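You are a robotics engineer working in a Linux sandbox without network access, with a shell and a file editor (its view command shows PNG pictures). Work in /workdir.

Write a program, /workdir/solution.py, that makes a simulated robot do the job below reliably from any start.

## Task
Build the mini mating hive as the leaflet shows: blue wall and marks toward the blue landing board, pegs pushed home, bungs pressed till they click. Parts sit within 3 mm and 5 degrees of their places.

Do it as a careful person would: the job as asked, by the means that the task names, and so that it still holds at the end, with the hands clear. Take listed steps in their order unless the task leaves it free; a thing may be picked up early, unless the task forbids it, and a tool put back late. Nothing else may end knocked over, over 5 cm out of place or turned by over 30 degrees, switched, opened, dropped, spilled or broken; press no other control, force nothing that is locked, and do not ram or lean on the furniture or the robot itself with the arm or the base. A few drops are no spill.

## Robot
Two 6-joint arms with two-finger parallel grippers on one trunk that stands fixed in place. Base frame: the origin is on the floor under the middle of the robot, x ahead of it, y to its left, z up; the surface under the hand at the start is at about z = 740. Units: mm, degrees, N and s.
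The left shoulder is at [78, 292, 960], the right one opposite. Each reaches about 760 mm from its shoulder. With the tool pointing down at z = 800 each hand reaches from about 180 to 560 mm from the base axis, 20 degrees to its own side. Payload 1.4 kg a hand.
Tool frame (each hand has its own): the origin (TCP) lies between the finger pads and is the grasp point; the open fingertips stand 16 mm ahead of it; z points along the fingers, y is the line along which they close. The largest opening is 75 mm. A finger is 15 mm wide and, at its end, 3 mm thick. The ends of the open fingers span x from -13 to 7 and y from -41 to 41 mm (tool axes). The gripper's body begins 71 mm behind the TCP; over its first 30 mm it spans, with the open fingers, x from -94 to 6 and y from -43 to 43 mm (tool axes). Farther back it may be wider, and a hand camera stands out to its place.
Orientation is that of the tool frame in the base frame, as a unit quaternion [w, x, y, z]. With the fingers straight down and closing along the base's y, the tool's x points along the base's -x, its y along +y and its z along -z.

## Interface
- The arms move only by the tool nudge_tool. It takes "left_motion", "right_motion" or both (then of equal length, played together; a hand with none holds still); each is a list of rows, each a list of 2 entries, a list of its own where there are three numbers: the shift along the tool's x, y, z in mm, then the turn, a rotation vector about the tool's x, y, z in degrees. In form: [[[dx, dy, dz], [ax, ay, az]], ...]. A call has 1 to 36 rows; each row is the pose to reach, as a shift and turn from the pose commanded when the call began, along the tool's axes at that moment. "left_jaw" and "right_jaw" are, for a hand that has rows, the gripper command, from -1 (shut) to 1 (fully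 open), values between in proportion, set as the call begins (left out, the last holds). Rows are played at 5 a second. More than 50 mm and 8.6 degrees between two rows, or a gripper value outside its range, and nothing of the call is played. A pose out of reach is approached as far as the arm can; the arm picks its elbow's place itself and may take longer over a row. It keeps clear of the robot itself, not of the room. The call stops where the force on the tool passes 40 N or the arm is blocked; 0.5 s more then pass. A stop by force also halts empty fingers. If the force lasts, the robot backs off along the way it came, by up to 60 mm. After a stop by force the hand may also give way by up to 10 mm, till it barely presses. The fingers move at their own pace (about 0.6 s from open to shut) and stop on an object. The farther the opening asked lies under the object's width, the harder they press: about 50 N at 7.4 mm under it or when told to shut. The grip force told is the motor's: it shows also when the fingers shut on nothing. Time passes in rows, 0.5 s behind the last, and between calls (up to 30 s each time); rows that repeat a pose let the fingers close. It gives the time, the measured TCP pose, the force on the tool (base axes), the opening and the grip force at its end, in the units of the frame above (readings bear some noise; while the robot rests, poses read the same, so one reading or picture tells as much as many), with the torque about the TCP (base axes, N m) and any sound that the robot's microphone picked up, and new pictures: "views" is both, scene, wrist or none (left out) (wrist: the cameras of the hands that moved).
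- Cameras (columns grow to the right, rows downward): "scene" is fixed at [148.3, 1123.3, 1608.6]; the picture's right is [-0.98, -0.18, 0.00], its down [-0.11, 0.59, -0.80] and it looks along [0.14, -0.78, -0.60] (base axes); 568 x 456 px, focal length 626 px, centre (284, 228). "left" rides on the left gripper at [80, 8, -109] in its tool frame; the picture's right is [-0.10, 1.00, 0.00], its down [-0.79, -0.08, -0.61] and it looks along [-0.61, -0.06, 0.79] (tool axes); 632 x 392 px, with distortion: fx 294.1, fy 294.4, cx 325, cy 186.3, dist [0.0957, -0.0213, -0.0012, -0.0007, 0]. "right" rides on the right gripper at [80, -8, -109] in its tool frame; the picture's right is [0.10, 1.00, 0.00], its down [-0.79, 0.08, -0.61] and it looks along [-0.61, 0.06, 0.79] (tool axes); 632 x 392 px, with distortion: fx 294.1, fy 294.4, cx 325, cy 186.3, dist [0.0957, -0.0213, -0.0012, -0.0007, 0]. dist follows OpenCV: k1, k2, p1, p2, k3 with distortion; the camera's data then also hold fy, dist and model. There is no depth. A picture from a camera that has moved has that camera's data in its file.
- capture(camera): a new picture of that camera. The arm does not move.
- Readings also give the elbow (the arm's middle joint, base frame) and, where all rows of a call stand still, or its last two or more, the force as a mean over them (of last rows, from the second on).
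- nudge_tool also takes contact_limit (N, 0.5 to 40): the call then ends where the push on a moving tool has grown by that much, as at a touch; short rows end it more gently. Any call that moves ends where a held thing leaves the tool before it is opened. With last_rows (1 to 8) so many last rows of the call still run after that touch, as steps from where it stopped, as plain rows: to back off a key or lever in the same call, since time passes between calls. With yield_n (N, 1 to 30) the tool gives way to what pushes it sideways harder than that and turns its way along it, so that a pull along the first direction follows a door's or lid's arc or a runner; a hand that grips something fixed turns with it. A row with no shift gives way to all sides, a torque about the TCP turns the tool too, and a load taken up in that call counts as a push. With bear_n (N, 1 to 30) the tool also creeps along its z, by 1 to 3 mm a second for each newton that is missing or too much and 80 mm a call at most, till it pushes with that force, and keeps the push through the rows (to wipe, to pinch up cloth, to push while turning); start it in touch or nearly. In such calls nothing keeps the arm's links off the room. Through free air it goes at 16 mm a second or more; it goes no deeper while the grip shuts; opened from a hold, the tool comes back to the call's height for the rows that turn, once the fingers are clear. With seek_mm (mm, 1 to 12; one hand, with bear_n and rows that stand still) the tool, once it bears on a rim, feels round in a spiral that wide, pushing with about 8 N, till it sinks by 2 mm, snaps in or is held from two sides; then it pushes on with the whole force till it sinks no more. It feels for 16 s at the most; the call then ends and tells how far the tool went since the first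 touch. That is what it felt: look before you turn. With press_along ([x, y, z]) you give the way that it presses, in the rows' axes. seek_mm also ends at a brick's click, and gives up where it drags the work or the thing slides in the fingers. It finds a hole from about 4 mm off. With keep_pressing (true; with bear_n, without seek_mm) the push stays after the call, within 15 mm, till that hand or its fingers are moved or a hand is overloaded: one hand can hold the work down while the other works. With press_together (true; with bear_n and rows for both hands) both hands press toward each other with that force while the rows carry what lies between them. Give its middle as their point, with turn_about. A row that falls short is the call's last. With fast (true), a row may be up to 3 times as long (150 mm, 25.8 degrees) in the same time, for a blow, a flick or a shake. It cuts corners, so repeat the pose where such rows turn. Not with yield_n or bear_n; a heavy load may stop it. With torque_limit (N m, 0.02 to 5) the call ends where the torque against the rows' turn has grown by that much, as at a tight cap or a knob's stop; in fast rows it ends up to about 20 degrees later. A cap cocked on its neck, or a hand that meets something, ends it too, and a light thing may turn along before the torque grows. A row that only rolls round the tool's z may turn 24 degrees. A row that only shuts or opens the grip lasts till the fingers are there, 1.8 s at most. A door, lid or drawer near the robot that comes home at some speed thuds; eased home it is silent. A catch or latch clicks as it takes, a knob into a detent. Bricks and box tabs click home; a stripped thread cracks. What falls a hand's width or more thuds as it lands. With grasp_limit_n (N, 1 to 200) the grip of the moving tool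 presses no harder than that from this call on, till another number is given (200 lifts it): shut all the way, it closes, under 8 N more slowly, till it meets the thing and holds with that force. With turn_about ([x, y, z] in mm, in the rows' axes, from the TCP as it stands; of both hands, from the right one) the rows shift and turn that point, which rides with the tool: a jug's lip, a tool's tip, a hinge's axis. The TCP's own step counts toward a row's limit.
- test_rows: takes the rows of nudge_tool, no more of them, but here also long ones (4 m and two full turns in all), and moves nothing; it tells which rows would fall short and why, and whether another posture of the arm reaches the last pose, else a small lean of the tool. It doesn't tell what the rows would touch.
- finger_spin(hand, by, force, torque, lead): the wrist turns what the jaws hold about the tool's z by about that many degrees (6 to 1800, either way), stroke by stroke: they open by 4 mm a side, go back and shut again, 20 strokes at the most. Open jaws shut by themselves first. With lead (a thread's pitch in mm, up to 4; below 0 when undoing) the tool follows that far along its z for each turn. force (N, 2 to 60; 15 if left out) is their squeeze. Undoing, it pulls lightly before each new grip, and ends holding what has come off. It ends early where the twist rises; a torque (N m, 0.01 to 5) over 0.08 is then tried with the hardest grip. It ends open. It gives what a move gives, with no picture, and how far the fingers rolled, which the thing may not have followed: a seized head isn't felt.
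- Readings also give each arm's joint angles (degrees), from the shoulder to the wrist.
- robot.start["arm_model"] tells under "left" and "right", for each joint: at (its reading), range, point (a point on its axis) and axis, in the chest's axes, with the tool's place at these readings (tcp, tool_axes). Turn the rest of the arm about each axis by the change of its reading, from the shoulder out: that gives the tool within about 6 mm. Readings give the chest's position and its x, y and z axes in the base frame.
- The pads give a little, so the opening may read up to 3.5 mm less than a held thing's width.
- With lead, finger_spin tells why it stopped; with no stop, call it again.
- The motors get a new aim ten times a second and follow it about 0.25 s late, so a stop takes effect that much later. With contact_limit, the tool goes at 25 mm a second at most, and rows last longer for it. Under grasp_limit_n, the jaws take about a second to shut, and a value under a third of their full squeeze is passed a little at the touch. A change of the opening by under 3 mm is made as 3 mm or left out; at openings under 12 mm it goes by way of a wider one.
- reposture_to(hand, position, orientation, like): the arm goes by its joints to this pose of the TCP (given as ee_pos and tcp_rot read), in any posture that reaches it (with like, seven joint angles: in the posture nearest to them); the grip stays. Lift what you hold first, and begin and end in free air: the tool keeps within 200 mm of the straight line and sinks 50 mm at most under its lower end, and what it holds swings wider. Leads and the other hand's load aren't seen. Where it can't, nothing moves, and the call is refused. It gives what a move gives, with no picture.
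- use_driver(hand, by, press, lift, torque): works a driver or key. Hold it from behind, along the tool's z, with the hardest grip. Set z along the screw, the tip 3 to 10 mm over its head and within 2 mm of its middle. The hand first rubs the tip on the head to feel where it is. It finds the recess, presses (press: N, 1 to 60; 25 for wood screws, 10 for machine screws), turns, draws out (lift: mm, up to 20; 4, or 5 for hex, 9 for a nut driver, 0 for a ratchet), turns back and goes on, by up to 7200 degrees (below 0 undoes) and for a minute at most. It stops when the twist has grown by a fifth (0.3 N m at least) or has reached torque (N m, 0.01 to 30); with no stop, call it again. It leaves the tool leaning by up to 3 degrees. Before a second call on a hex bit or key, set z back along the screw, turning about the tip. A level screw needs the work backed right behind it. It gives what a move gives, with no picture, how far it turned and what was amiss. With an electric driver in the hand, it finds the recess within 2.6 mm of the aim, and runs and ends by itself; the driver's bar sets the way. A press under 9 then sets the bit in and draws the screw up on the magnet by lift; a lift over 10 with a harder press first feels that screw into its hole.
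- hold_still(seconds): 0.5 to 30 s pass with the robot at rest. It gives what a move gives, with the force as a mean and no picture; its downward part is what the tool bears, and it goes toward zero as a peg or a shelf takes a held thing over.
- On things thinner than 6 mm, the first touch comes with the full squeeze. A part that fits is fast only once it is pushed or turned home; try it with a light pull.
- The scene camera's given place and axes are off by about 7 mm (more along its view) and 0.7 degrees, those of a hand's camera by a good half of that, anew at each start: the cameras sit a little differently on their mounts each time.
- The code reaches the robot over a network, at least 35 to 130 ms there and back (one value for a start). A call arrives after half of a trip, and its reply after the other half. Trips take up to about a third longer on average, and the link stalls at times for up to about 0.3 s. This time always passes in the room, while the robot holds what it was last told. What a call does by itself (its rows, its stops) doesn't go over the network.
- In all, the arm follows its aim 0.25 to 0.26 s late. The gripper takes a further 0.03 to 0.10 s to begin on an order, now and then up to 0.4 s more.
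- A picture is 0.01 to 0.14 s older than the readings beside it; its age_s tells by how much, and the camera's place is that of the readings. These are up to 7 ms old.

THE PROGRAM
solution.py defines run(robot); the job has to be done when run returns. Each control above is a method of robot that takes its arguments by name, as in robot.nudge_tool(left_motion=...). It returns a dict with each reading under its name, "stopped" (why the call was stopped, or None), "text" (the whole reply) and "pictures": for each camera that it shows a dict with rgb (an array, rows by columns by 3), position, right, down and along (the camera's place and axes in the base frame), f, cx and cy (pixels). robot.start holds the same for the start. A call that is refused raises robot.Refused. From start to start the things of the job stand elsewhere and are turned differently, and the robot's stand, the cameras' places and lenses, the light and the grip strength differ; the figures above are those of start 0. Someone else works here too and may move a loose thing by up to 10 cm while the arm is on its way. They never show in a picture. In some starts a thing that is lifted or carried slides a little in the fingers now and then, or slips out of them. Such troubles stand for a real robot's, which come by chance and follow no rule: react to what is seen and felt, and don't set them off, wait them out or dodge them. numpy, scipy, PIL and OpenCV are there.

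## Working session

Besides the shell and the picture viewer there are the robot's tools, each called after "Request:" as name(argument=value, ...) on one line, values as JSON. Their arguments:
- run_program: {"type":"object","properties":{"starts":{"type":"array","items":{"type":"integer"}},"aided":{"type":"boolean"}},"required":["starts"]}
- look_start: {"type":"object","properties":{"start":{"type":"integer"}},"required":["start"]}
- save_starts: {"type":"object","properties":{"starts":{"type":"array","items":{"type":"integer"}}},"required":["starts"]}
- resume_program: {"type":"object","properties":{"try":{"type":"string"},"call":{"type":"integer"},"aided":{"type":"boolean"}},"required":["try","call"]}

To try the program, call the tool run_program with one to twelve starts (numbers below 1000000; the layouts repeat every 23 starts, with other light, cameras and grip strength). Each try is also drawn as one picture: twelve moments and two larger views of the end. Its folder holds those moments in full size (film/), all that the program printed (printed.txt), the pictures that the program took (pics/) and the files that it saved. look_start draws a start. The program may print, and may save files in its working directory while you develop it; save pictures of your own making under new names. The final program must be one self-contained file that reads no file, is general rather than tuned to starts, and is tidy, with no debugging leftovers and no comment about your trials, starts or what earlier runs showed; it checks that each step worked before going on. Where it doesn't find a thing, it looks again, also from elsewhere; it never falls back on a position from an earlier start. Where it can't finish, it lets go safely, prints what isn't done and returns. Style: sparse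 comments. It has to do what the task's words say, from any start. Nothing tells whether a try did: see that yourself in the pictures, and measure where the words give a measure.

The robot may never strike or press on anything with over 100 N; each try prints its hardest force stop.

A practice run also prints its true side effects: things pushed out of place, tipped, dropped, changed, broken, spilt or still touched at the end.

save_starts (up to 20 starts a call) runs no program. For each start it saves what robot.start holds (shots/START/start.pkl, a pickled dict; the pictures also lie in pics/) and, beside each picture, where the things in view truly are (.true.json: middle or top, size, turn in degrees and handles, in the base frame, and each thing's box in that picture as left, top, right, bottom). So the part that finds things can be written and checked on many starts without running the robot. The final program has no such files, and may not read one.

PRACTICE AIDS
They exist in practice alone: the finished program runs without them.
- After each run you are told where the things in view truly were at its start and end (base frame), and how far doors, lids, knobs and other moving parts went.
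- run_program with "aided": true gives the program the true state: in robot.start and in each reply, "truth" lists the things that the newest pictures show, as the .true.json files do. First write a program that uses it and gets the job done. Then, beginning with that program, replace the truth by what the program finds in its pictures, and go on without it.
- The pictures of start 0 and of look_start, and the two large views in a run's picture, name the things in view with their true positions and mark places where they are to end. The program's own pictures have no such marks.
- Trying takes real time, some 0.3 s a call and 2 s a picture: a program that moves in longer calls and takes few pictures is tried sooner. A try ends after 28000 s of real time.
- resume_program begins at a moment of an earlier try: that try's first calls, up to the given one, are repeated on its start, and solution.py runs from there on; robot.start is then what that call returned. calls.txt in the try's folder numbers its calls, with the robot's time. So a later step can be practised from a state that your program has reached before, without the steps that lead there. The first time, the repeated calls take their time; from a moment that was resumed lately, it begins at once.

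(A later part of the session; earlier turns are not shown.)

```bash
cd /workdir && cat src/c_parts.py src/d_view.py
```

```text
PLY, BURNT, RACK, PINE = (228, 200, 170), (45, 30, 22), (185, 130, 85), (235, 220, 175)
BLUE, GREEN, ORANGE, YELLOW, WHITE = (60, 120, 200), (50, 125, 60), (190, 100, 25), (230, 200, 55), (215, 213, 210)
PRINT = (205, 200, 195)
RED, BRICK, STEEL, GLASS, BLACK, WAX = (205, 50, 48), (195, 90, 60), (100, 100, 102), (112, 110, 102), (38, 38, 40), (180, 140, 35)


def floor_shape():
    slots = [rect(x0, x1, y - 2.8, y + 2.8) for x0, x1 in ((-78.4, -41.6), (8.6, 31.4)) for y in (60, -60)]
    outline, shape = rect(-125, 125, -85, 85), Shape()
    shape.prism("z", 10, 15, outline, PLY, BURNT, slots + [rect(-74.8, 26.8, -35.8, 35.8), rect(58.25, 98.75, -41.75, 41.75)])
    shape.prism("z", 0, 10, outline, PLY, BURNT, slots + [rect(-66, 18, -27, 27)])
    shape.block(-125, -66, -85, 85, 0, 15).block(18, 125, -85, 85, 0, 15).block(-66, 18, 27, 85, 0, 15).block(-66, 18, -85, -27, 0, 15)
    return shape.box(-150, -125, -45, 45, 0, 15, BLUE, BURNT).done()


def cut(x, half, z0, z1, flare, depth):
    """Outline of a slot from its mouth at z0 to z1, from low x to high x."""
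    neck = z0 + np.sign(z1 - z0) * depth
    return [(x - half - flare, z0), (x - half, neck), (x - half, z1), (x + half, z1), (x + half, neck), (x + half + flare, z0)]


def long_wall_shape(L=118., b=14., H=114., s0=-102.5, s1=54.5, s2=102.5, sw=2.8, sz=64., sf=2., sd=4., n0=-75., npitch=34., nw=6.8, nz=107., nf=2., nd=3., tw=18., tw2=11., tf=2., td=4.):
    top = cut(s0, sw, H, sz, sf, sd) + [p for k in range(4) for p in cut(n0 + npitch * k, nw, H, nz, nf, nd)] + cut(s1, sw, H, sz, sf, sd) + cut(s2, sw, H, sz, sf, sd)
    tabs = [p for x, w in ((20, tw2), (-60, tw)) for p in ((x + w, b), (x + w, td), (x + w - tf, 0), (x - w + tf, 0), (x - w, td), (x - w, b))]
    return Shape().prism("y", -2.5, 2.5, [(-L, b), (-L, H), *top, (L, H), (L, b), *tabs], PLY, BURNT).block(-L, L, -2.5, 2.5, b, H).block(-78, 31, -2.5, 2.5, 0, b).done()


def end_wall_shape(colour=BLUE, L=75.5, H=100., sx=60., sw=2.8, sz=50., sf=2., sd=8., tw=14., tz=123., tf=3., td=4., hw=5.5, h0=107., h1=114., ew=13., ez=14., r0=16., r1=29., r2=20.5, rz0=0., rz1=50., ry0=6.5, ry1=9.5):
    slots = cut(-sx, sw, 0, sz, sf, sd), cut(sx, sw, 0, sz, sf, sd)
    outline = [(-L, H), (-L, 0), *slots[0], (-ew, 0), (-ew, ez), (ew, ez), (ew, 0), *slots[1], (L, 0), (L, H), *mirrored([(tw, H), (tw, tz - td), (tw - tf, tz)])]
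    shape = Shape().prism("y", -2.5, 2.5, outline, colour, BURNT, [rect(-hw, hw, h0, h1)])
    for s in (1, -1):
        shape.prism("z", rz0, rz1, [(s * x, y) for x, y in ((r2, -2.5), (r1, -2.5), (r1, -ry1), (r0, -ry1), (r0, -ry0), (r2, -ry0))], PLY)
    return shape.block(-L, L, -2.5, 2.5, 0, H).block(-tw, tw, -2.5, 2.5, H, tz).block(-r1, r1, -ry1, -2.5, 0, rz1).done()


def partition_shape(L=75.5, H=100., sx=60., sw=2.8, sz=50., sf=2., sd=8., x0=4., x1=43., z0=63., dz=10., hz=2.):
    outline = [(-L, H), (-L, 0), *cut(-sx, sw, 0, sz, sf, sd), *cut(sx, sw, 0, sz, sf, sd), (L, 0), (L, H)]
    gaps = [rect(s * x0, s * x1, z0 + dz * k - hz, z0 + dz * k + hz) for s in (1, -1) for k in range(3)]
    return Shape().prism("y", -2.5, 2.5, outline, ORANGE, BURNT, gaps).block(-L, L, -2.5, 2.5, 0, H).done()


def screen_shape(L=50., W=35., t=3.5, fl=25., fw=3.75, H=20., x0=-39., dx=6., sw=1.2, y0=8., y1=26.):
    gaps = [rect(x0 + dx * k - sw, x0 + dx * k + sw, s * y0, s * y1) for k in range(14) for s in (1, -1)]
    shape = Shape().prism("z", 0, t, rect(-L, L, -W, W), STEEL, holes=gaps).block(-L, L, -W, W, 0, t)
    return shape.box(-fl, fl, -fw, fw, t, H, STEEL).done()


def cup_shape(L=41., W=19.5, H=97., t=2., L0=41., W0=19.5):
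    return Shape().prism("z", 0, H, rect(-L0, L0, -W0, W0), WHITE, holes=[rect(t - L, L - t, t - W, W - t)], top=rect(-L, L, -W, W)).block(-L, L, -W, W, 0, H).done()


def ladder_shape(L=36., W=15., t=3., pl=33., pw=2., H=99.):
    return Shape().box(-L, L, -W, W, 0, t, BLACK).box(-pl, pl, -pw, pw, t, H, BLACK).done()


def frame_shape(L=56.5, W=9., z0=64., H=76., ll=65.5, lw=6., lz=70., s0=45., s1=51., sw=8., bz=5., cw=1.):
    shape = Shape().box(-L, L, -W, W, z0, H, PINE).box(-s0, s0, -sw, sw, 0, bz, PINE).box(-s0, s0, -cw, cw, bz, z0, WAX)
    for s in (1, -1):
        shape.box(s * L, s * ll, -lw, lw, lz, H, PINE).box(s * s0, s * s1, -sw, sw, 0, z0, PINE)
    return shape.done()


def slide_shape(colour=YELLOW, W=20., t=1.5, H=96., c=3., cz=3., kw=7., kd=18.3, k0=74., k1=96.):
    shape = Shape().prism("y", -t, t, mirrored([(W - c, 0), (W, cz), (W, H)]), colour).block(-W, W, -t, t, 0, H)
    return shape.box(-kw, kw, -kd, -t, k0, k1, colour).done()


def cover_shape(L=113., W=67.5, t=3., sx=102.5, sw=3.2, sl=14.7, x0=-58., x1=74., y1=30., R=14., r=10.5, H=23., hx=-92., hy=-45., hr=15.):
    shape = Shape().prism("z", 0, t, rect(-L, L, -W, W), GLASS, holes=[rect(x - sw, x + sw, -sl, sl) for x in (-sx, sx)]).block(-L, L, -W, W, 0, t)
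    for x, y in ((x0, 0), (x1, y1)):
        shape.prism("z", t, H, ring(x, y, R), WHITE, GLASS, [ring(x, y, r)]).block(x - R, x + R, y - R, y + R, t, H)
    return shape.mark("z", t, 1, ring(hx, hy, hr, 6), BLUE).done()


def lid_shape(L=125., W=75., t=5., sx=102.5, sw=3.2, sl=14.7, x0=-58., x1=74., y1=30., r=15.6, hc=2., hl=25., hw=7., H=27., hx=-92., hy=-45., hr=15.):
    holes = [rect(x - sw, x + sw, -sl, sl) for x in (-sx, sx)] + [ring(x0, 0, r), ring(x1, y1, r)]
    shape = Shape().prism("z", 0, t, rect(-L, L, -W, W), PLY, BURNT, holes).block(-L, L, -W, W, 0, t)
    return shape.box(hc - hl, hc + hl, -hw, hw, t, H, BRICK).mark("z", t, 1, ring(hx, hy, hr, 6), BLUE).done()


def peg_shape(hl=15.5, hw=10., H=20., tl=22., tw=5., tn=13., te=3.5, z0=0., z1=5.):
    shape = Shape().prism("z", z0, z1, [(0, -tw), (tn, -tw), (tl, -te), (tl, te), (tn, tw), (0, tw)], BRICK).block(0, tl, -tw, tw, z0, z1)
    return shape.box(-hl, 0, -hw, hw, 0, H, BRICK).done()


def bung_shape(R=16., H=14., r0=9., r1=8., S=15.):
    shape = Shape().prism("z", 0, H, ring(0, 0, R), RED).prism("z", -S, 0, ring(0, 0, r1), RED, top=ring(0, 0, r0))
    return shape.block(-R, R, -R, R, 0, H).block(-r0, r0, -r0, r0, -S, 0).done()


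def small_rack_shape(x0=-24., x1=140., W=43.5, t=10., hy=23., g0=2.2, g1=7.5, hl=17., hh=48., b0=40., b1=76., bh=28., sx=58., sy=22.5, sw=10.5):
    shape = Shape().box(x0, x1, -W, W, 0, t, RACK).block(b0, b1, -W, W, t, bh)
    for y, s in itertools.product((hy, -hy), (1, -1)):
        shape.box(-hl, hl, y + s * g0, y + s * g1, t, hh, RACK)
    return shape.prism("z", t, bh, rect(b0, b1, -W, W), RACK, holes=[rect(sx - sw, sx + sw, y - sw, y + sw) for y in (sy, -sy)]).done()


def rack_shape(L=85., y0=-14., y1=146., t=10., pitch=33., x0=38., x1=52., g0=3., g1=8., H=40., count=5):
    shape = Shape().box(-L, L, y0, y1, 0, t, RACK)
    for k, sx, sy in itertools.product(range(int(count)), (1, -1), (1, -1)):
        shape.box(sx * x0, sx * x1, k * pitch + sy * g0, k * pitch + sy * g1, t, H, RACK)
    return shape.done()


def leaflet_shape():
    return Shape().prism("y", 0, 3, rect(-210, 210, 0, 297), PRINT).block(-210, 210, 0, 60, 0, 297).done()

# ---------------------------------------------------------------- pictures

NEAR = 25.


def features(rgb):
    total = rgb.sum(-1, keepdims=True)
    return np.concatenate([2.2 * np.sqrt(total / 765 + .01), -3 * np.diff(rgb, axis=-1) / (total + 45)], -1).astype(np.float32)


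def sample(image, uv):
    uv = np.asarray(uv, np.float32)
    return cv2.remap(image, uv[..., 0], uv[..., 1], cv2.INTER_LINEAR, borderMode=cv2.BORDER_REPLICATE)


class Edges:
    """Points along the visible edges of a shape, with the colours expected on their two sides."""

    def __init__(self, **columns):
        self.__dict__.update(columns)

    def only(self, keep):
        return Edges(**{name: column[keep] for name, column in self.__dict__.items()})

    def __len__(self):
        return len(self.points)


class View:
    """An undistorted picture. Shapes are given to it as (shape, pose in the camera's frame)."""

    def __init__(self, picture):
        self.h, self.w = picture["rgb"].shape[:2]
        self.f, self.c = picture["f"], np.array([picture["cx"], picture["cy"]])
        lens = np.array([[self.f, 0, self.c[0]], [0, picture.get("fy", self.f), self.c[1]], [0, 0, 1]])
        ideal = np.array([[self.f, 0, self.c[0]], [0, self.f, self.c[1]], [0, 0, 1]])
        distortion = np.array(picture.get("dist", np.zeros(5)), float)
        mx, my = cv2.initUndistortRectifyMap(lens, distortion, None, ideal, (self.w, self.h), cv2.CV_32FC1)
        self.rgb = cv2.remap(picture["rgb"], mx, my, cv2.INTER_CUBIC, borderMode=cv2.BORDER_REPLICATE)
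        self.valid = (mx > 1) & (mx < self.w - 2) & (my > 1) & (my < self.h - 2)
        self.behind_hand = np.arange(self.h)[:, None] > self.c[1] + .42 * self.f
        U, _, V = np.linalg.svd(np.c_[picture["right"], picture["down"], picture["along"]])
        self.camera = pose(picture["position"], U @ V)

    @property
    @functools.lru_cache(1)
    def light(self):
        return cv2.GaussianBlur(cv2.LUT(self.rgb, (255 * np.linspace(0, 1, 256) ** 2.2).astype(np.float32)), (0, 0), .6)

    def pixels(self, P):
        return P[..., :2] / np.maximum(P[..., 2:], 1) * self.f + self.c

    def rays(self, uv):
        uv = np.asarray(uv, float)
        return np.concatenate([(uv - self.c) / self.f, np.ones(uv.shape[:-1] + (1,))], -1)

    def may_show(self, shape, T):
        x, y, z = apply(T, shape.centre)
        return abs(x) < 1.1 * z + 1.5 * shape.radius and abs(y) < .7 * z + 1.25 * shape.radius

    def clipped(self, loop):
        kept = []
        for a, b in zip(loop, np.roll(loop, -1, 0)):
            kept += [a] * bool(a[2] > NEAR)
            if (a[2] > NEAR) != (b[2] > NEAR):
                kept.append(a + (b - a) * (NEAR - a[2]) / (b[2] - a[2]))
        return np.round(self.pixels(np.reshape(kept, (-1, 3))) * 16).astype(np.int32)

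    def render(self, items):
        """Inverse depth and face number of each pixel."""
        depth, face = np.zeros((self.h, self.w), np.float32), np.full((self.h, self.w), -1, np.int32)
        xs = ((np.arange(self.w) - self.c[0]) / self.f).astype(np.float32)
        ys = ((np.arange(self.h) - self.c[1]) / self.f).astype(np.float32)[:, None]
        first = 0
        for shape, T in items:
            P, N = apply(T, shape.vertices), shape.normals @ T[:3, :3].T
            offset = (N * apply(T, shape.anchors)).sum(1) + shape.lifts
            fixed = np.round(np.clip(self.pixels(P), -20000, 20000) * 16).astype(np.int32)
            low = np.maximum(np.minimum.reduceat(fixed[shape.corners], shape.first_corners) // 16, 0)
            high = np.minimum(np.maximum.reduceat(fixed[shape.corners], shape.first_corners) // 16 + 2, (self.w, self.h))
            nearest, farthest = (f.reduceat(P[shape.corners, 2], shape.first_corners) for f in (np.minimum, np.maximum))
            low[nearest < NEAR], high[nearest < NEAR] = 0, (self.w, self.h)
            for k in np.flatnonzero((offset < -.3) & (high > low).all(1) & (farthest > NEAR)).tolist():
                (x0, y0), (x1, y1) = low[k].tolist(), high[k].tolist()
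                loops = [fixed[loop] if nearest[k] >= NEAR else self.clipped(P[loop]) for loop in shape.faces[k][0]]
                mask = cv2.fillPoly(np.zeros((y1 - y0, x1 - x0), np.uint8), [p for p in loops if len(p)], 1, shift=4, offset=(-16 * x0, -16 * y0))
                a, b, c = (N[k] / offset[k]).tolist()
                plane = np.minimum(a * xs[x0:x1] + (b * ys[y0:y1] + c), 1 / (max(float(nearest[k]), NEAR) - .5))
                mask = mask.view(bool) & (plane > depth[y0:y1, x0:x1])
                np.copyto(depth[y0:y1, x0:x1], plane, where=mask)
                np.copyto(face[y0:y1, x0:x1], first + k, where=mask)
            first += len(shape.faces)
        return depth, face

    def edges(self, items, wanted, up, spacing=4.):
        _, face = self.render(items)
        normals = np.vstack([s.normals @ T[:3, :3].T for s, T in items] + [up])
        offsets = (normals * np.vstack([apply(T, s.anchors) for s, T in items] + [-1e6 * up])).sum(1)
        colours = np.vstack([s.colours for s, _ in items] + [TABLE])
        looks = features(colours * (.74 + .26 * normals @ up)[:, None])
        first, found = np.cumsum([0] + [len(s.faces) for s, _ in items]), []
        for k in wanted:
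            shape, T = items[k]
            P, E = apply(T, shape.vertices), shape.edges
            front = offsets[first[k]:first[k + 1]] < 0
            shown = np.where(shape.rounded, front[E[:, 2]] ^ front[E[:, 3]], front[E[:, 2]] | front[E[:, 3]])
            index = np.flatnonzero(shown & (P[E[:, :2], 2] > 12).all(1))
            along = self.pixels(P[E[index, 1]]) - self.pixels(P[E[index, 0]])
            length = norm(along, axis=1) + 1e-9
            count = np.where(length > 1.5, np.clip(np.round(length / spacing), 1, 200), 0).astype(int)
            j = np.repeat(np.arange(len(index)), count)
            share = (np.arange(len(j)) - np.repeat(np.cumsum(count) - count, count) + .5) / count[j]
            points = shape.vertices[E[index[j], 0]] * (1 - share[:, None]) + shape.vertices[E[index[j], 1]] * share[:, None]
            e = Edges(points=points, uv=self.pixels(apply(T, points)), index=index[j], share=share,
                      normal=(along / length[:, None])[j, ::-1] * [1, -1])
            e = e.only(((e.uv > 4) & (e.uv < (self.w - 5, self.h - 5))).all(1))
            Q, clear, own, beside = apply(T, e.points), np.ones(len(e), bool), np.zeros(len(e), bool), []
            for step in (-1.7, 1.7):
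                x, y = np.round(e.uv + step * e.normal).astype(int).T
                i = face[y, x]
                adjacent = (i[:, None] == first[k] + E[e.index, 2:]).any(1)
                height = (normals[i] * Q).sum(1) - offsets[i]
                own |= adjacent | ((abs(height) < 1.5) & (i >= first[k]) & (i < first[k + 1]))
                clear &= self.valid[y, x] & (adjacent | (height > -.6))
                beside.append(i)
            a, b = beside
            e.before, e.after, e.alike = looks[a], looks[b], (colours[a] == colours[b]).all(1)
            e.inside = np.stack([(i >= first[k]) & (i < first[k + 1]) for i in beside], 1)
            flat = ((normals[a] * normals[b]).sum(1) > .9) | shape.outline_only
            found.append(e.only(clear & own & ~(e.alike & flat)))
        return found

    def scan(self, e, reach):
        """Across each edge point: offsets, how well the colour step there fits, and where steps peak."""
        offsets = np.arange(-reach - 1.5, reach + 1.6, .5)
        line = e.uv[:, None] + offsets[None, :, None] * e.normal[:, None]
        light = sum(sample(self.light, line + s * (e.normal[:, None, ::-1] * [1, -1])) for s in (-1.2, 0, 1.2)) / 3
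        slope = norm(light[:, 4:] - light[:, :-4], axis=2)
        look = features(255 * (light / 255) ** (1 / 2.2))
        step, expected = (look[:, 4:] - look[:, :-4])[:, 1:-1], e.after - e.before
        size = norm(expected, axis=1, keepdims=True)
        fit = np.where(e.alike[:, None] | (size < .25), .6 * norm(step, axis=2),
                       np.maximum((step * (expected / (size + 1e-6))[:, None]).sum(2), 0))
        a, b, c = slope[:, :-2], slope[:, 1:-1], slope[:, 2:]
        peak = (b >= a) & (b > c) & (fit > .05)
        return offsets[3:-3] + .25 * np.clip((a - c) / np.minimum(a - 2 * b + c, -1e-6), -1, 1), peak * fit / (fit + .25)

    def jacobian(self, e, T):
        """Pixel motion across the edges for a twist of the shape in its own frame."""
        Q = apply(T, e.points)
        G = np.c_[e.normal, -(e.normal * Q[:, :2]).sum(1) / Q[:, 2]] * (self.f / Q[:, 2:]) @ T[:3, :3]
        return np.c_[G, np.cross(e.points, G) * RAD]


def nearest_steps(scan, expected, spread):
    places, strength = scan
    score = strength * np.exp(-.5 * ((places - expected[:, None]) / np.reshape(spread, (-1, 1))) ** 2)
    rows, best = np.arange(len(places)), score.argmax(1)
    return places[rows, best], np.where(score[rows, best] > .01, strength[rows, best], 0)
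```

```bash
cd /workdir && cat src/e_world.py src/f_find.py
```

```text
# ---------------------------------------------------------------- what is known: a Kalman filter over arms and parts

class Body:
    """A part. Its pose is kept relative to a parent: the room (None), a hand or another part."""

    def __init__(self, world, name, shape):
        self.world, self.name, self.shape, self.slot = world, name, shape, world.allot(6)
        self.parent, self.local, self.known = None, np.eye(4), False
        world.bodies.append(self)

    @property
    def T(self):
        return self.local if self.parent is None else self.parent.T @ self.local

    def jacobian(self):
        J = np.zeros((6, len(self.world.P))) if self.parent is None else self.parent.jacobian()
        J[:, self.slot] += adjoint(self.T)
        return J

    def loosen(self, spread, axes=None):
        """Adds uncertainty along the given axes (the room's by default), about the body's origin."""
        A = np.kron(np.eye(2), self.T[:3, :3].T @ (np.eye(3) if axes is None else axes))
        self.world.P[self.slot, self.slot] += A @ np.diag(np.square(spread)) @ A.T

    def attach(self, parent):
        T, J, P = self.T, self.jacobian(), self.world.P
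        F = np.eye(len(P))
        F[self.slot] = adjoint(inv(T)) @ (J if parent is None else J - parent.jacobian())
        self.world.P = F @ P @ F.T
        self.parent, self.local = parent, T if parent is None else inv(parent.T) @ T

    def reset(self, T, spread, parent=None):
        self.parent, self.local = parent, T if parent is None else inv(parent.T) @ T
        self.world.P[self.slot] = self.world.P[:, self.slot] = 0
        self.known = True
        self.loosen(spread)


class ArmModel:
    """Where a hand and its camera truly are, given the motor readings."""
    OFFSET, BASE, PLAY, MOUNT, DRIFT = (slice(k, k + 6) for k in range(0, 30, 6))
    DRIFT_SPREAD = np.array([.07, .06, .06, .1, .1, .12])
    PLAY_SCALE = np.array([.2, 3, 3, .4, .6, .8])

    def __init__(self, world, name):
        self.world, self.name, self.side = world, name, 1 if name == "left" else -1
        self.slot, self.origin = world.allot(30), pose([60, 300 * self.side, 960])
        self.errors = np.r_[np.zeros(6), 0, 0, -2, 0, -.6, 0, -.19, -.19, -.07, -.09, -.15, -.13, np.zeros(12)]
        spread = np.r_[.8, .9, 1.2, 3.5, 2, 2.5, 5, 5, 4, .5, .5, .2, [.05] * 6, 2.5, 2.5, 4.5, .3, .3, .3, self.DRIFT_SPREAD]
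        usual, mix = np.array([15., 20, 85, 75, 90, 15]), np.eye(30)
        mix[6:9, :6] = -(adjoint(pose(-forward(self.side, usual)[:3, 3])) @ joint_twists(self.side, usual))[:3]
        world.P[self.slot, self.slot] = mix @ np.diag(spread ** 2) @ mix.T
        self.q, self.command, self.play, self.opening, self.cached = None, None, np.zeros(6), 75., None

    def read(self, reply):
        q = np.delete(reply[self.name + "_joint angles"], 2)
        T = pose(reply[self.name + "_ee_pos"], quaternion_matrix(reply[self.name + "_tcp_rot"]))
        J = adjoint(inv(T)) @ joint_twists(self.side, q)
        weight = 1 / np.square([.12, .12, .12, .06, .06, .06])
        q = q + np.linalg.solve(J.T * weight @ J + np.eye(6) / .04 ** 2, J.T @ (weight * untwist(inv(forward(self.side, q)) @ T)))
        if self.command is None:
            self.command = q
        self.assume(q, np.tanh((self.command - q) / self.PLAY_SCALE), reply[self.name + "_gripper_width"])

    def assume(self, q, play, opening):
        if self.q is not None:
            moved = np.where(abs(q - self.q) > .04, q - self.q, 0)
            kept = np.exp(-abs(moved) / 30 - .1 * moved.any())
            drift = np.arange(len(self.world.P))[self.slot][self.DRIFT]
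            self.errors[self.DRIFT] *= kept
            self.world.P[drift] *= kept[:, None]
            self.world.P[:, drift] *= kept
            self.world.P[drift, drift] += (1 - kept ** 2) * self.DRIFT_SPREAD ** 2
        self.q, self.play, self.opening, self.cached = q, play, opening, None

    def true_angles(self, q, play):
        e, pitch, roll = self.errors, (q[..., 1:4].sum(-1) - 180) * RAD, (q[..., 4] - 90) * RAD
        q = q + e[self.OFFSET] + e[self.PLAY] * play + e[self.DRIFT]
        q[..., 3] -= np.sin(pitch) * (.35 + .25 * np.cos(roll))
        q[..., 4] -= np.sin(roll) * np.cos(pitch) * .28
        return q

    def base(self):
        return self.origin @ twist(self.errors[self.BASE]) @ inv(self.origin)

    def tool_at(self, q, play=0):
        return self.base() @ forward(self.side, self.true_angles(q, play))

    def angles_for(self, T, play=0):
        """Motor angles that truly bring the tool to T."""
        goal = inverse(self.side, inv(self.base()) @ T)
        q = goal - self.errors[self.OFFSET]
        return q + goal - self.true_angles(q, play)

    @property
    def T(self):
        if self.cached is None:
            self.cached = self.tool_at(self.q, self.play)
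        return self.cached

    def mount(self):
        return camera_mount(self.side) @ twist(self.errors[self.MOUNT])

    def camera(self):
        return self.T @ self.mount()

    def jacobian(self, of_camera=False):
        J, own = np.zeros((6, len(self.world.P))), np.zeros((6, 30))
        own[:, self.OFFSET] = own[:, self.DRIFT] = adjoint(self.base()) @ joint_twists(self.side, self.true_angles(self.q, self.play))
        own[:, self.PLAY] = own[:, self.OFFSET] * self.play
        own[:, self.BASE] = adjoint(self.origin)
        if of_camera:
            own[:, self.MOUNT] = adjoint(self.camera())
        J[:, self.slot] = own
        return J

    @property
    def shape(self):
        return gripper_shape(self.side, self.opening)


class World:
    SLACK = np.square([.1, .1, .1, .05, .05, .05])

    def __init__(self):
        self.P, self.bodies, self.arms = np.zeros((0, 0)), [], []

    def allot(self, size):
        self.P = np.pad(self.P, (0, size))
        return slice(len(self.P) - size, len(self.P))

    def state(self):
        return [a.errors.copy() for a in self.arms], [b.local for b in self.bodies]

    def set_state(self, state, change):
        for arm, errors in zip(self.arms, state[0]):
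            arm.errors, arm.cached = errors + change[arm.slot], None
        for body, local in zip(self.bodies, state[1]):
            body.local = local @ twist(change[body.slot])

    def snapshot(self):
        return self.state(), self.P.copy(), [(b.parent, b.known) for b in self.bodies]

    def restore(self, snapshot):
        self.P = snapshot[1].copy()
        self.set_state(snapshot[0], np.zeros(len(self.P)))
        for body, standing in zip(self.bodies, snapshot[2]):
            body.parent, body.known = standing

    def constrain(self, A, values, spread):
        """Takes in that A @ (change of state) should be these values."""
        PA = self.P @ A.T
        gain = PA @ np.linalg.inv(A @ PA + np.diag(np.square(spread)))
        self.set_state(self.state(), gain @ values)
        self.P = self.P - gain @ PA.T

    def recall(self, view):
        for arm, posture in zip(self.arms, view.postures):
            arm.assume(*posture)

    def in_view(self, arm, view):
        eye = inv(arm.camera())
        return [t for t in self.arms + [b for b in self.bodies if b.known] if view.may_show(t.shape, eye @ t.T)]

    def observe(self, arm, view, wanted=None, least=.45):
        """Fits the filter to the edges in a picture. Returns (share of edges found, their number) for each thing."""
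        things, start = self.in_view(arm, view), self.state()
        shapes = [thing.shape for thing in things]
        wanted = [t for t in things if (t in self.bodies if wanted is None else t in wanted)]
        result, used = {}, list(wanted)
        while used:
            scores, change, shrink = self.fit_edges(arm, view, things, shapes, used, start)
            result.update(scores)
            wrong = [t for t in used if scores[t][0] < least and scores[t][1] >= 8]
            if not wrong:
                self.P = self.P - shrink
                self.P = (self.P + self.P.T) / 2
                break
            used = [t for t in used if t not in wrong]
            self.set_state(start, 0 * change)
        return result

    def fit_edges(self, arm, view, things, shapes, used, start):
        n, change, slack = 6 * len(used), np.zeros(len(self.P)), np.zeros(6 * len(used))
        belief, limit = None, 30.
        while True:
            eye, J = inv(arm.camera()), arm.jacobian(of_camera=True)
            A = np.vstack([adjoint(inv(t.T)) @ (t.jacobian() - J) for t in used])
            prior = A @ self.P @ A.T + np.diag(np.tile(self.SLACK, len(used)))
            belief = prior if belief is None else belief
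            items = [(shape, eye @ t.T) for shape, t in zip(shapes, things)]
            order, matches, widest = [things.index(t) for t in used], [], 0
            for k, e in enumerate(view.edges(items, order, eye[:3, 2], 6. if limit > 8 else 4.)):
                part = slice(6 * k, 6 * k + 6)
                if len(e) >= 8:
                    j = view.jacobian(e, items[order[k]][1])
                    spread = np.clip(1.5 * np.sqrt(((j @ belief[part, part]) * j).sum(1)), 1.2, limit / 2)
                    widest = max(widest, np.median(spread))
                    matches.append((used[k], part, j, spread, view.scan(e, np.ceil(2 * np.percentile(spread, 80)))))
            here = A @ change
            y, scores = here + slack, {t: (0., 0) for t in used}
            for narrowing in (1., .7, .5, .35):
                H, b = np.zeros((n, n)), np.zeros(n)
                for thing, part, j, spread, scan in matches:
                    expected = j @ (y - here)[part]
                    place, strength = nearest_steps(scan, expected, np.maximum(spread * narrowing, 1))
                    scale = np.maximum(spread * narrowing * .6, .45)
                    weight = strength / (scale ** 2 + (place - expected) ** 2) / 4
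                    H[part, part], b[part] = j.T * weight @ j, j.T @ (weight * (place + j @ here[part]))
                    scores[thing] = (np.mean((abs(place - expected) < .9) & (strength > 0)), len(j))
                solver = np.linalg.inv(np.eye(n) + H @ prior)
                y = prior @ solver @ b
            change = self.P @ A.T @ solver @ b
            slack = y - A @ change
            self.set_state(start, change)
            if widest < 1.6 and np.abs(y - here).max() < 1.5 or limit < 2.5:
                return scores, change, self.P @ A.T @ solver @ H @ A @ self.P
            belief, limit = 9 * prior @ solver + .1 * belief, min(limit, 2 * widest + 2) * .6

    def find_fingers(self, arm, view):
        """Corrects the camera's place on the hand from the outline of the fingers."""
        T, grid = inv(arm.mount()), np.arange(-13.5, 14, 1.5)
        e = view.edges([(arm.shape, T)], [0], -T[:3, 2], 6.)[0]
        dark = cv2.GaussianBlur(((view.rgb.max(2) < 80) & (np.ptp(view.rgb, axis=2) < 20)).astype(np.float32), (0, 0), 2)
        shifts = np.array(list(itertools.product(grid, repeat=3)))
        uv, outward = view.pixels(apply(T, e.points) + shifts[:, None]), 3 * e.normal * np.where(e.inside[:, :1], 1, -1)
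        best = shifts[(sample(dark, uv - outward) - sample(dark, uv + outward)).mean(1).argmax()]
        A = np.eye(len(self.P))[arm.slot][arm.MOUNT][:3]
        self.constrain(A, -best, [1.2, 1.2, 1.5])
        return self.observe(arm, view, [arm])[arm][0]


# ---------------------------------------------------------------- finding things by their colours

# an area of (log(red / green), log(blue / green)) and a range of log(green), in hundredths and relative to the table
TONES = {PLY: (rect(-40, -10, -5, 28), 55, 200), PINE: (rect(-36, -5, -10, 17), 10, 200), PRINT: (rect(-40, -10, 0, 35), 30, 200),
         WHITE: ([(-40, 17), (-22, 4), (-6, 4), (-15, 35), (-40, 35)], -20, 200), STEEL: (rect(-37, -19, 17, 37), -35, 52),
         GLASS: (rect(-37, -19, 15, 33), 0, 50), BLACK: (rect(-37, -7, 6, 37), -200, -35), RACK: (rect(-10, 10, -30, -2), 20, 80),
         BLUE: (rect(-130, -50, 30, 130), -200, 200), GREEN: (rect(-130, -50, -130, -10), -200, 200),
         ORANGE: (rect(20, 48, -130, -45), -200, 200), WAX: (rect(-12, 12, -110, -40), -200, 50),
         YELLOW: ([(-38, -8), (-20, -10), (-8, -35), (18, -55), (20, -130), (-30, -130)], -90, 200),
         RED: ([(22, 21), (22, 45), (130, 45), (130, -30), (80, -20), (55, 10)], -200, 200),
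         BRICK: ([(20, 6), (45, 4), (70, -20), (70, -55), (40, -50), (20, -15)], -200, 200)}
rng = np.random.default_rng(0)
DIRECTIONS = np.array([unit([np.cos(2.4 * k + 1), np.sin(2.4 * k + 1), np.tan(np.arcsin(k / 100 - .995))]) for k in range(200)])


@functools.lru_cache(24)
def tones(view):
    """The three channels, in hundredths and with 128 for the table."""
    r, g, b = cv2.split(np.log(cv2.GaussianBlur(view.rgb, (0, 0), .7).astype(np.float32) + 6))
    tone = np.stack([r - g - .34, b - g + .34, g - 4.48])
    coarse = tone[:, ::6, ::6].reshape(3, -1)
    table = coarse[:, (abs(coarse) < [[.12], [.12], [.45]]).all(0)]
    middle = np.median(table, 1)[:, None, None] if table.shape[1] > 500 else 0
    return np.clip((tone - middle) * 100 + 128.5, 0, 255).astype(np.uint8)


@functools.lru_cache(None)
def tone_tables(colour):
    area, low, high = TONES[colour]
    hues = cv2.fillPoly(np.zeros((256, 256), np.float32), [np.array(area) + 128], 1)
    return cv2.GaussianBlur(hues, (0, 0), 2.5), np.clip(np.minimum(np.arange(256) - 128 - low, high + 128 - np.arange(256)) / 15 + .5, 0, 1).astype(np.float32)


def colour_share(view, colour):
    (red, blue, light), (hues, lights) = tones(view), tone_tables(colour)
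    return hues[blue, red] * cv2.LUT(light, lights)


@functools.lru_cache(None)
def confusable(a, b):
    return a == PRINT or a in TONES and all((x * y).max() > .6 for x, y in zip(tone_tables(a), tone_tables(b)))


def probes(items, reach, most=60):
    """For each colour, pairs of points just inside and just outside the borders of its faces."""
    pairs = {}
    for shape, T in items:
        for loops, normal, colour, _ in shape.faces:
            for k, loop in enumerate(loops if colour in TONES else []):
                a = shape.vertices[loop]
                along = np.roll(a, -1, 0) - a
                area, length = np.cross(a, along).sum(0) @ normal / 2, norm(along, axis=1)
                if k and abs(area) < 300:
                    continue
                i = rng.choice(len(a), rng.poisson(length.sum() / 3), p=length / length.sum())
                border = a[i] + rng.random((len(i), 1)) * along[i]
                out = np.cross(along[i], normal) / length[i, None] * np.sign(area) * (-1 if k else 1)
                inner, outer = border - out * min(.7 * reach, abs(area) / length.sum()), border + out * reach
                clear = (abs(outer[:, None] - shape.blocks[:, :3]) > shape.blocks[:, 3:] + .5).any(2).all(1) | (len(loops) == 1 and _ > 0)
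                pairs.setdefault(colour, []).extend(apply(T, np.stack([inner, outer], 1)[clear]))
    return {colour: (np.array(p)[rng.permutation(len(p))[:most]], len(p) ** .5) for colour, p in pairs.items() if p}


@functools.lru_cache(None)
def surface_points(shape, count=150):
    """Points spread over the faces of a shape, their normals, and from which directions nothing of it hides them."""
    corners, normals = [], []
    for loops, normal, _, _ in shape.faces:
        loop = shape.vertices[loops[0]]
        corners += [(loop.mean(0), loop[i - 1], loop[i]) for i in range(len(loop))]
        normals += [normal] * len(loop)
    corners = np.array(corners)
    area = np.cumsum(norm(np.cross(corners[:, 1] - corners[:, 0], corners[:, 2] - corners[:, 0]), axis=1))
    k = np.searchsorted(area, (np.arange(count) + .5) / count * area[-1])
    points, normals = (rng.dirichlet([1, 1, 1], count)[..., None] * corners[k]).sum(1), np.array(normals)[k]
    relative = shape.blocks[:, :3] - points[:, None]
    own = (abs(relative + .3 * normals[:, None]) < shape.blocks[:, 3:]).all(2)
    middle, half = relative / DIRECTIONS[:, None, None], shape.blocks[:, 3:] / abs(DIRECTIONS[:, None, None])
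    hit = (middle + half).min(3) > np.maximum((middle - half).max(3), .3)
    return points, normals, ~(hit & ~own).any(2)


def evolve(Ts, scores, judge, centre, radius, free, finest):
    """Improves the best of these poses by trial; gives (score, pose), best first."""
    for keep, spread in zip((240, 160, 110, 80, 60, 45, 35, 30, 30, 30), np.geomspace(.25 * radius + 4 * finest, finest, 10)):
        Ts = np.repeat(Ts[np.argsort(-scores)[:keep]], 12, 0)
        change = rng.normal(size=(len(Ts), 6)) * free * spread * (np.arange(len(Ts)) % 12 > 0)[:, None] * rng.random((len(Ts), 1))
        R = Rotation.from_rotvec(change[:, 3:] / radius).as_matrix() @ Ts[:, :3, :3]
        Ts[:, :3, 3] += change[:, :3] + (Ts[:, :3, :3] - R) @ centre
        Ts[:, :3, :3] = R
        scores = judge(Ts).reshape(-1, 12)
        Ts, scores = Ts[np.arange(len(scores)) * 12 + scores.argmax(1)], scores.max(1)
    return [(scores[k], Ts[k]) for k in np.argsort(-scores)]


def moved_points(Ts, points):
    return ((Ts[:, :3].reshape(-1, 4).astype(np.float32)) @ np.c_[points, np.ones(len(points))].T.astype(np.float32)).reshape(len(Ts), 3, -1)


class Finder:
    """Looks for things in a set of views, leaving out what known things hide or explain."""

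    def __init__(self, world, views, ignore=()):
        self.sights = []
        for view in views:
            world.recall(view)
            eye = inv(view.arm.camera())
            items = [(t.shape, eye @ t.T) for t in world.in_view(view.arm, view) if t not in ignore]
            depth, face = view.render(items)
            free = 1 / (cv2.dilate(np.where(view.valid & ~view.behind_hand, depth, 1), np.ones((3, 3))) + 1e-4)
            self.sights.append((view, eye, free, face.astype(np.int16), [f[2] for shape, _ in items for f in shape.faces]))

    def evidence(self, sight, colour):
        """For each pixel: how well it shows the colour, and up to what distance that tells something."""
        view, _, free, face, colours = sight
        known = {c: confusable(c, colour) for c in set(colours)}
        unclear = cv2.dilate(np.array([known[c] for c in colours] + [0], np.uint8)[face], np.ones((5, 5)))
        return cv2.merge([colour_share(view, colour), np.where(unclear, -1, free).astype(np.float32)])

    def volume(self, colour, low, size, step):
        """How consistently each cell of a box shows the colour."""
        nx, ny, nz = size.tolist()
        total, weight = np.full((nz, ny, nx), .03, np.float32), np.full((nz, ny, nx), .4, np.float32)
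        for sight in self.sights:
            view, eye, image = sight[0], sight[1], self.evidence(sight, colour)
            K = np.array([[view.f, 0, view.c[0]], [0, view.f, view.c[1]], [0, 0, 1]])
            across = (np.arange(nx) * eye[2, 0] + np.arange(ny)[:, None] * eye[2, 1]).astype(np.float32) * step
            for k in range(nz):
                corner = apply(eye, low + k * step * UP)
                share, free = cv2.split(cv2.warpPerspective(image, K @ np.c_[eye[:3, :2] * step, corner], (nx, ny),
                                                            flags=cv2.WARP_INVERSE_MAP | cv2.INTER_NEAREST))
                distance = across + np.float32(corner[2] + step / 2)
                w = ((distance < free) & (distance > 50)) * (1e5 / (distance * distance + 3e4))
                total[k] += w * share
                weight[k] += w
        return np.pad(total / weight, 1)

    def search(self, items, low, high, rest=None, step=4.):
        """Likely poses in a box. With rest they are that pose, turned and shifted over the table."""
        pairs, low, free = probes(items, step), np.array(low, float), np.ones(6) if rest is None else np.array([1, 1, 0, 0, 0, 1])
        volumes, starts = {}, []
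        for colour, (points, _) in pairs.items():
            top = high[2] if rest is None else min(apply(rest, points[:, 0])[:, 2].max() + step, high[2])
            volume = volumes[colour] = self.volume(colour, low, np.ceil((np.r_[high[:2], max(top, low[2])] - low) / step).astype(int) + 1, step)
            for point in points[:12, 0]:
                layer = 0 if rest is None else int(np.clip((apply(rest, point)[2] - low[2]) / step + 1.5, 1, len(volume) - 2))
                part, n = volume if rest is None else volume[layer:layer + 1], 700 // len(pairs)
                cells = np.flatnonzero(part >= .3 * part.max())
                chance = part.ravel()[cells].astype(float) ** 3
                places = low + step * (np.transpose(np.unravel_index(rng.choice(cells, n, p=chance / chance.sum()), part.shape))[:, ::-1] - 1)
                Ts = np.tile(np.eye(4) if rest is None else rest, (n, 1, 1))
                Ts[:, :3, :3] = Rotation.from_quat(rng.normal(size=(n, 4)) * np.r_[free[3:], 1]).as_matrix() @ Ts[:, :3, :3]
                Ts[:, :3, 3] += (places - Ts[:, :3, :3] @ point - Ts[:, :3, 3]) * free[:3]
                starts.append(Ts)

        def judge(Ts):
            total, to_cells = 0, pose(1.5 - low / step, np.eye(3) / step) @ Ts
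            for colour, (points, weight) in pairs.items():
                x, y, z = np.moveaxis(moved_points(to_cells, points.reshape(-1, 3)).astype(np.int32), 1, 0)
                values = volumes[colour].ravel()[np.ravel_multi_index((z, y, x), volumes[colour].shape, mode="clip")]
                total = total + weight * (values[:, ::2].mean(1) - (.6 if rest is not None else .8) * values[:, 1::2].mean(1))
            return total / sum(weight for _, weight in pairs.values())

        Ts, points = np.concatenate(starts), np.vstack([p[:, 0] for p, _ in pairs.values()])
        return evolve(Ts, judge(Ts), judge, points.mean(0), norm(points.std(0)), free, step / 4)

    def orient(self, shape, place):
        """Likely poses of a part of one colour near a place, by how well outline and shading fit the views."""
        points, normals, bare = surface_points(shape)
        centre, colour, merits, used = points.mean(0), shape.faces[0][2], [], []
        cloud = place + rng.normal(size=(60, 3)) * shape.radius / 3
        for view, eye, free, *_ in self.sights:
            around = apply(eye, cloud)
            limit = cv2.remap(free, *view.pixels(around)[None].astype(np.float32).transpose(2, 0, 1), cv2.INTER_NEAREST)[0]
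            merits.append(np.mean((limit > around[:, 2] - shape.radius) & (around[:, 2] > 50)) ** 2 / norm(around.mean(0)))
        for k in np.argsort(merits)[::-1][:np.count_nonzero(merits)][:7]:
            view, eye = self.sights[k][:2]
            share, free = cv2.split(self.evidence(self.sights[k], colour))
            lit = np.clip((tones(view)[0].astype(np.float32) + tones(view)[2] - 281) / 30, -1, 1)
            used.append((view, eye, cv2.merge([2 * share - .9, .5 * share * lit, free])))

        def judge(Ts):
            total, upward = np.zeros(len(Ts)), np.clip((Ts[:, 2, :3] @ normals.T - .45) / .35, -1, 1).astype(np.float32)
            for view, eye, image in used:
                seen = eye @ Ts
                x, y, z = np.moveaxis(moved_points(seen, points), 1, 0)
                toward = inv(seen)[:, :3, 3] - centre
                toward /= norm(toward, axis=1)[:, None]
                facing = np.maximum(toward @ normals.T, 0).astype(np.float32) * bare[(toward @ DIRECTIONS.T).argmax(1)]
                scale = np.float32(view.f) / np.maximum(z, 20)
                fits, lit, free = cv2.split(cv2.remap(image, x * scale + np.float32(view.c[0]), y * scale + np.float32(view.c[1]), cv2.INTER_LINEAR))
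                total += (facing * (fits + lit * upward) * (z < free + 3)).mean(1)
            sunk = np.maximum(TABLE_Z - 1 - moved_points(Ts, points)[:, 2].min(1), 0)
            return total * 4 / max(len(used), 1) - .04 * sunk

        Ts = np.tile(np.eye(4), (2400, 1, 1))
        square = Rotation.from_rotvec(rng.uniform(-3.2, 3.2, (1200, 1)) * UP) * Rotation.create_group("O")[rng.integers(24, size=1200)]
        Ts[:, :3, :3] = np.r_[Rotation.random(1200, rng).as_matrix(), square.as_matrix()]
        Ts[:, :3, 3] = place - Ts[:, :3, :3] @ centre + rng.normal(size=(len(Ts), 3)) * shape.radius / 12
        return evolve(Ts, judge(Ts), judge, centre, norm(points.std(0)), np.ones(6), .5)


LYING, LOOSE = [1, 1, 0, 0, 0, .6], [1, 1, 1, 2, 2, 2]
ON_TABLE, TABLE_LOW, TABLE_HIGH = pose([0, 0, TABLE_Z]), (130, -640, TABLE_Z + 1), (860, 700, TABLE_Z + 135)


def agreement(world, bodies, views, count=5):
    """Fits these bodies to the views that show them best; gives the share of their edges that was found."""
    centre, ranked, scores = np.mean([apply(b.T, b.shape.centre) for b in bodies], 0), [], []
    for view in views:
        world.recall(view)
        eye = inv(view.arm.camera())
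        x, y, z = apply(eye, centre)
        ranked.append(max(z, 1) * (1 + (x / z) ** 4 + 8 * (y / z) ** 4 + 4 * (y > 0) * (1 - min(abs(x / z), .8))) + 1e6 * (z < 40))
    for k in np.argsort(ranked)[:count]:
        world.recall(views[k])
        scores += world.observe(views[k].arm, views[k], bodies, .3).values()
    return sum(share * n for share, n in scores) / (sum(n for _, n in scores) + 5)


def distinct(found, shape, most):
    kept = []
    for score, T in found:
        points = apply(T, shape.vertices[::max(len(shape.vertices) // 24, 1)])
        if score > .7 * found[0][0] and len(kept) < most and all(
                norm(points[:, None] - apply(other, shape.vertices), axis=2).min(1).max() > 4 + .05 * shape.radius for _, other in kept):
            kept.append((score, T))
    return kept


def choose(world, group, found, views, spread, most=4):
    """Tries the likely poses of a group [(body, pose in the group)] against the edges and keeps the best."""
    results, before = [], world.snapshot()
    for score, T in distinct(found, group[0][0].shape, most):
        first = group[0][0]
        first.reset(T @ group[0][1], spread)
        for body, place in group[1:]:
            body.reset(T @ place, [1, 1, .2, .5, .2, .5], first)
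        share = agreement(world, [body for body, _ in group], views)
        results.append((share + score, share, score, world.snapshot()))
        world.restore(before)
    if not results:
        return 0., 0.
    _, share, score, best = max(results, key=lambda r: r[0])
    world.restore(best)
    return share, score
```

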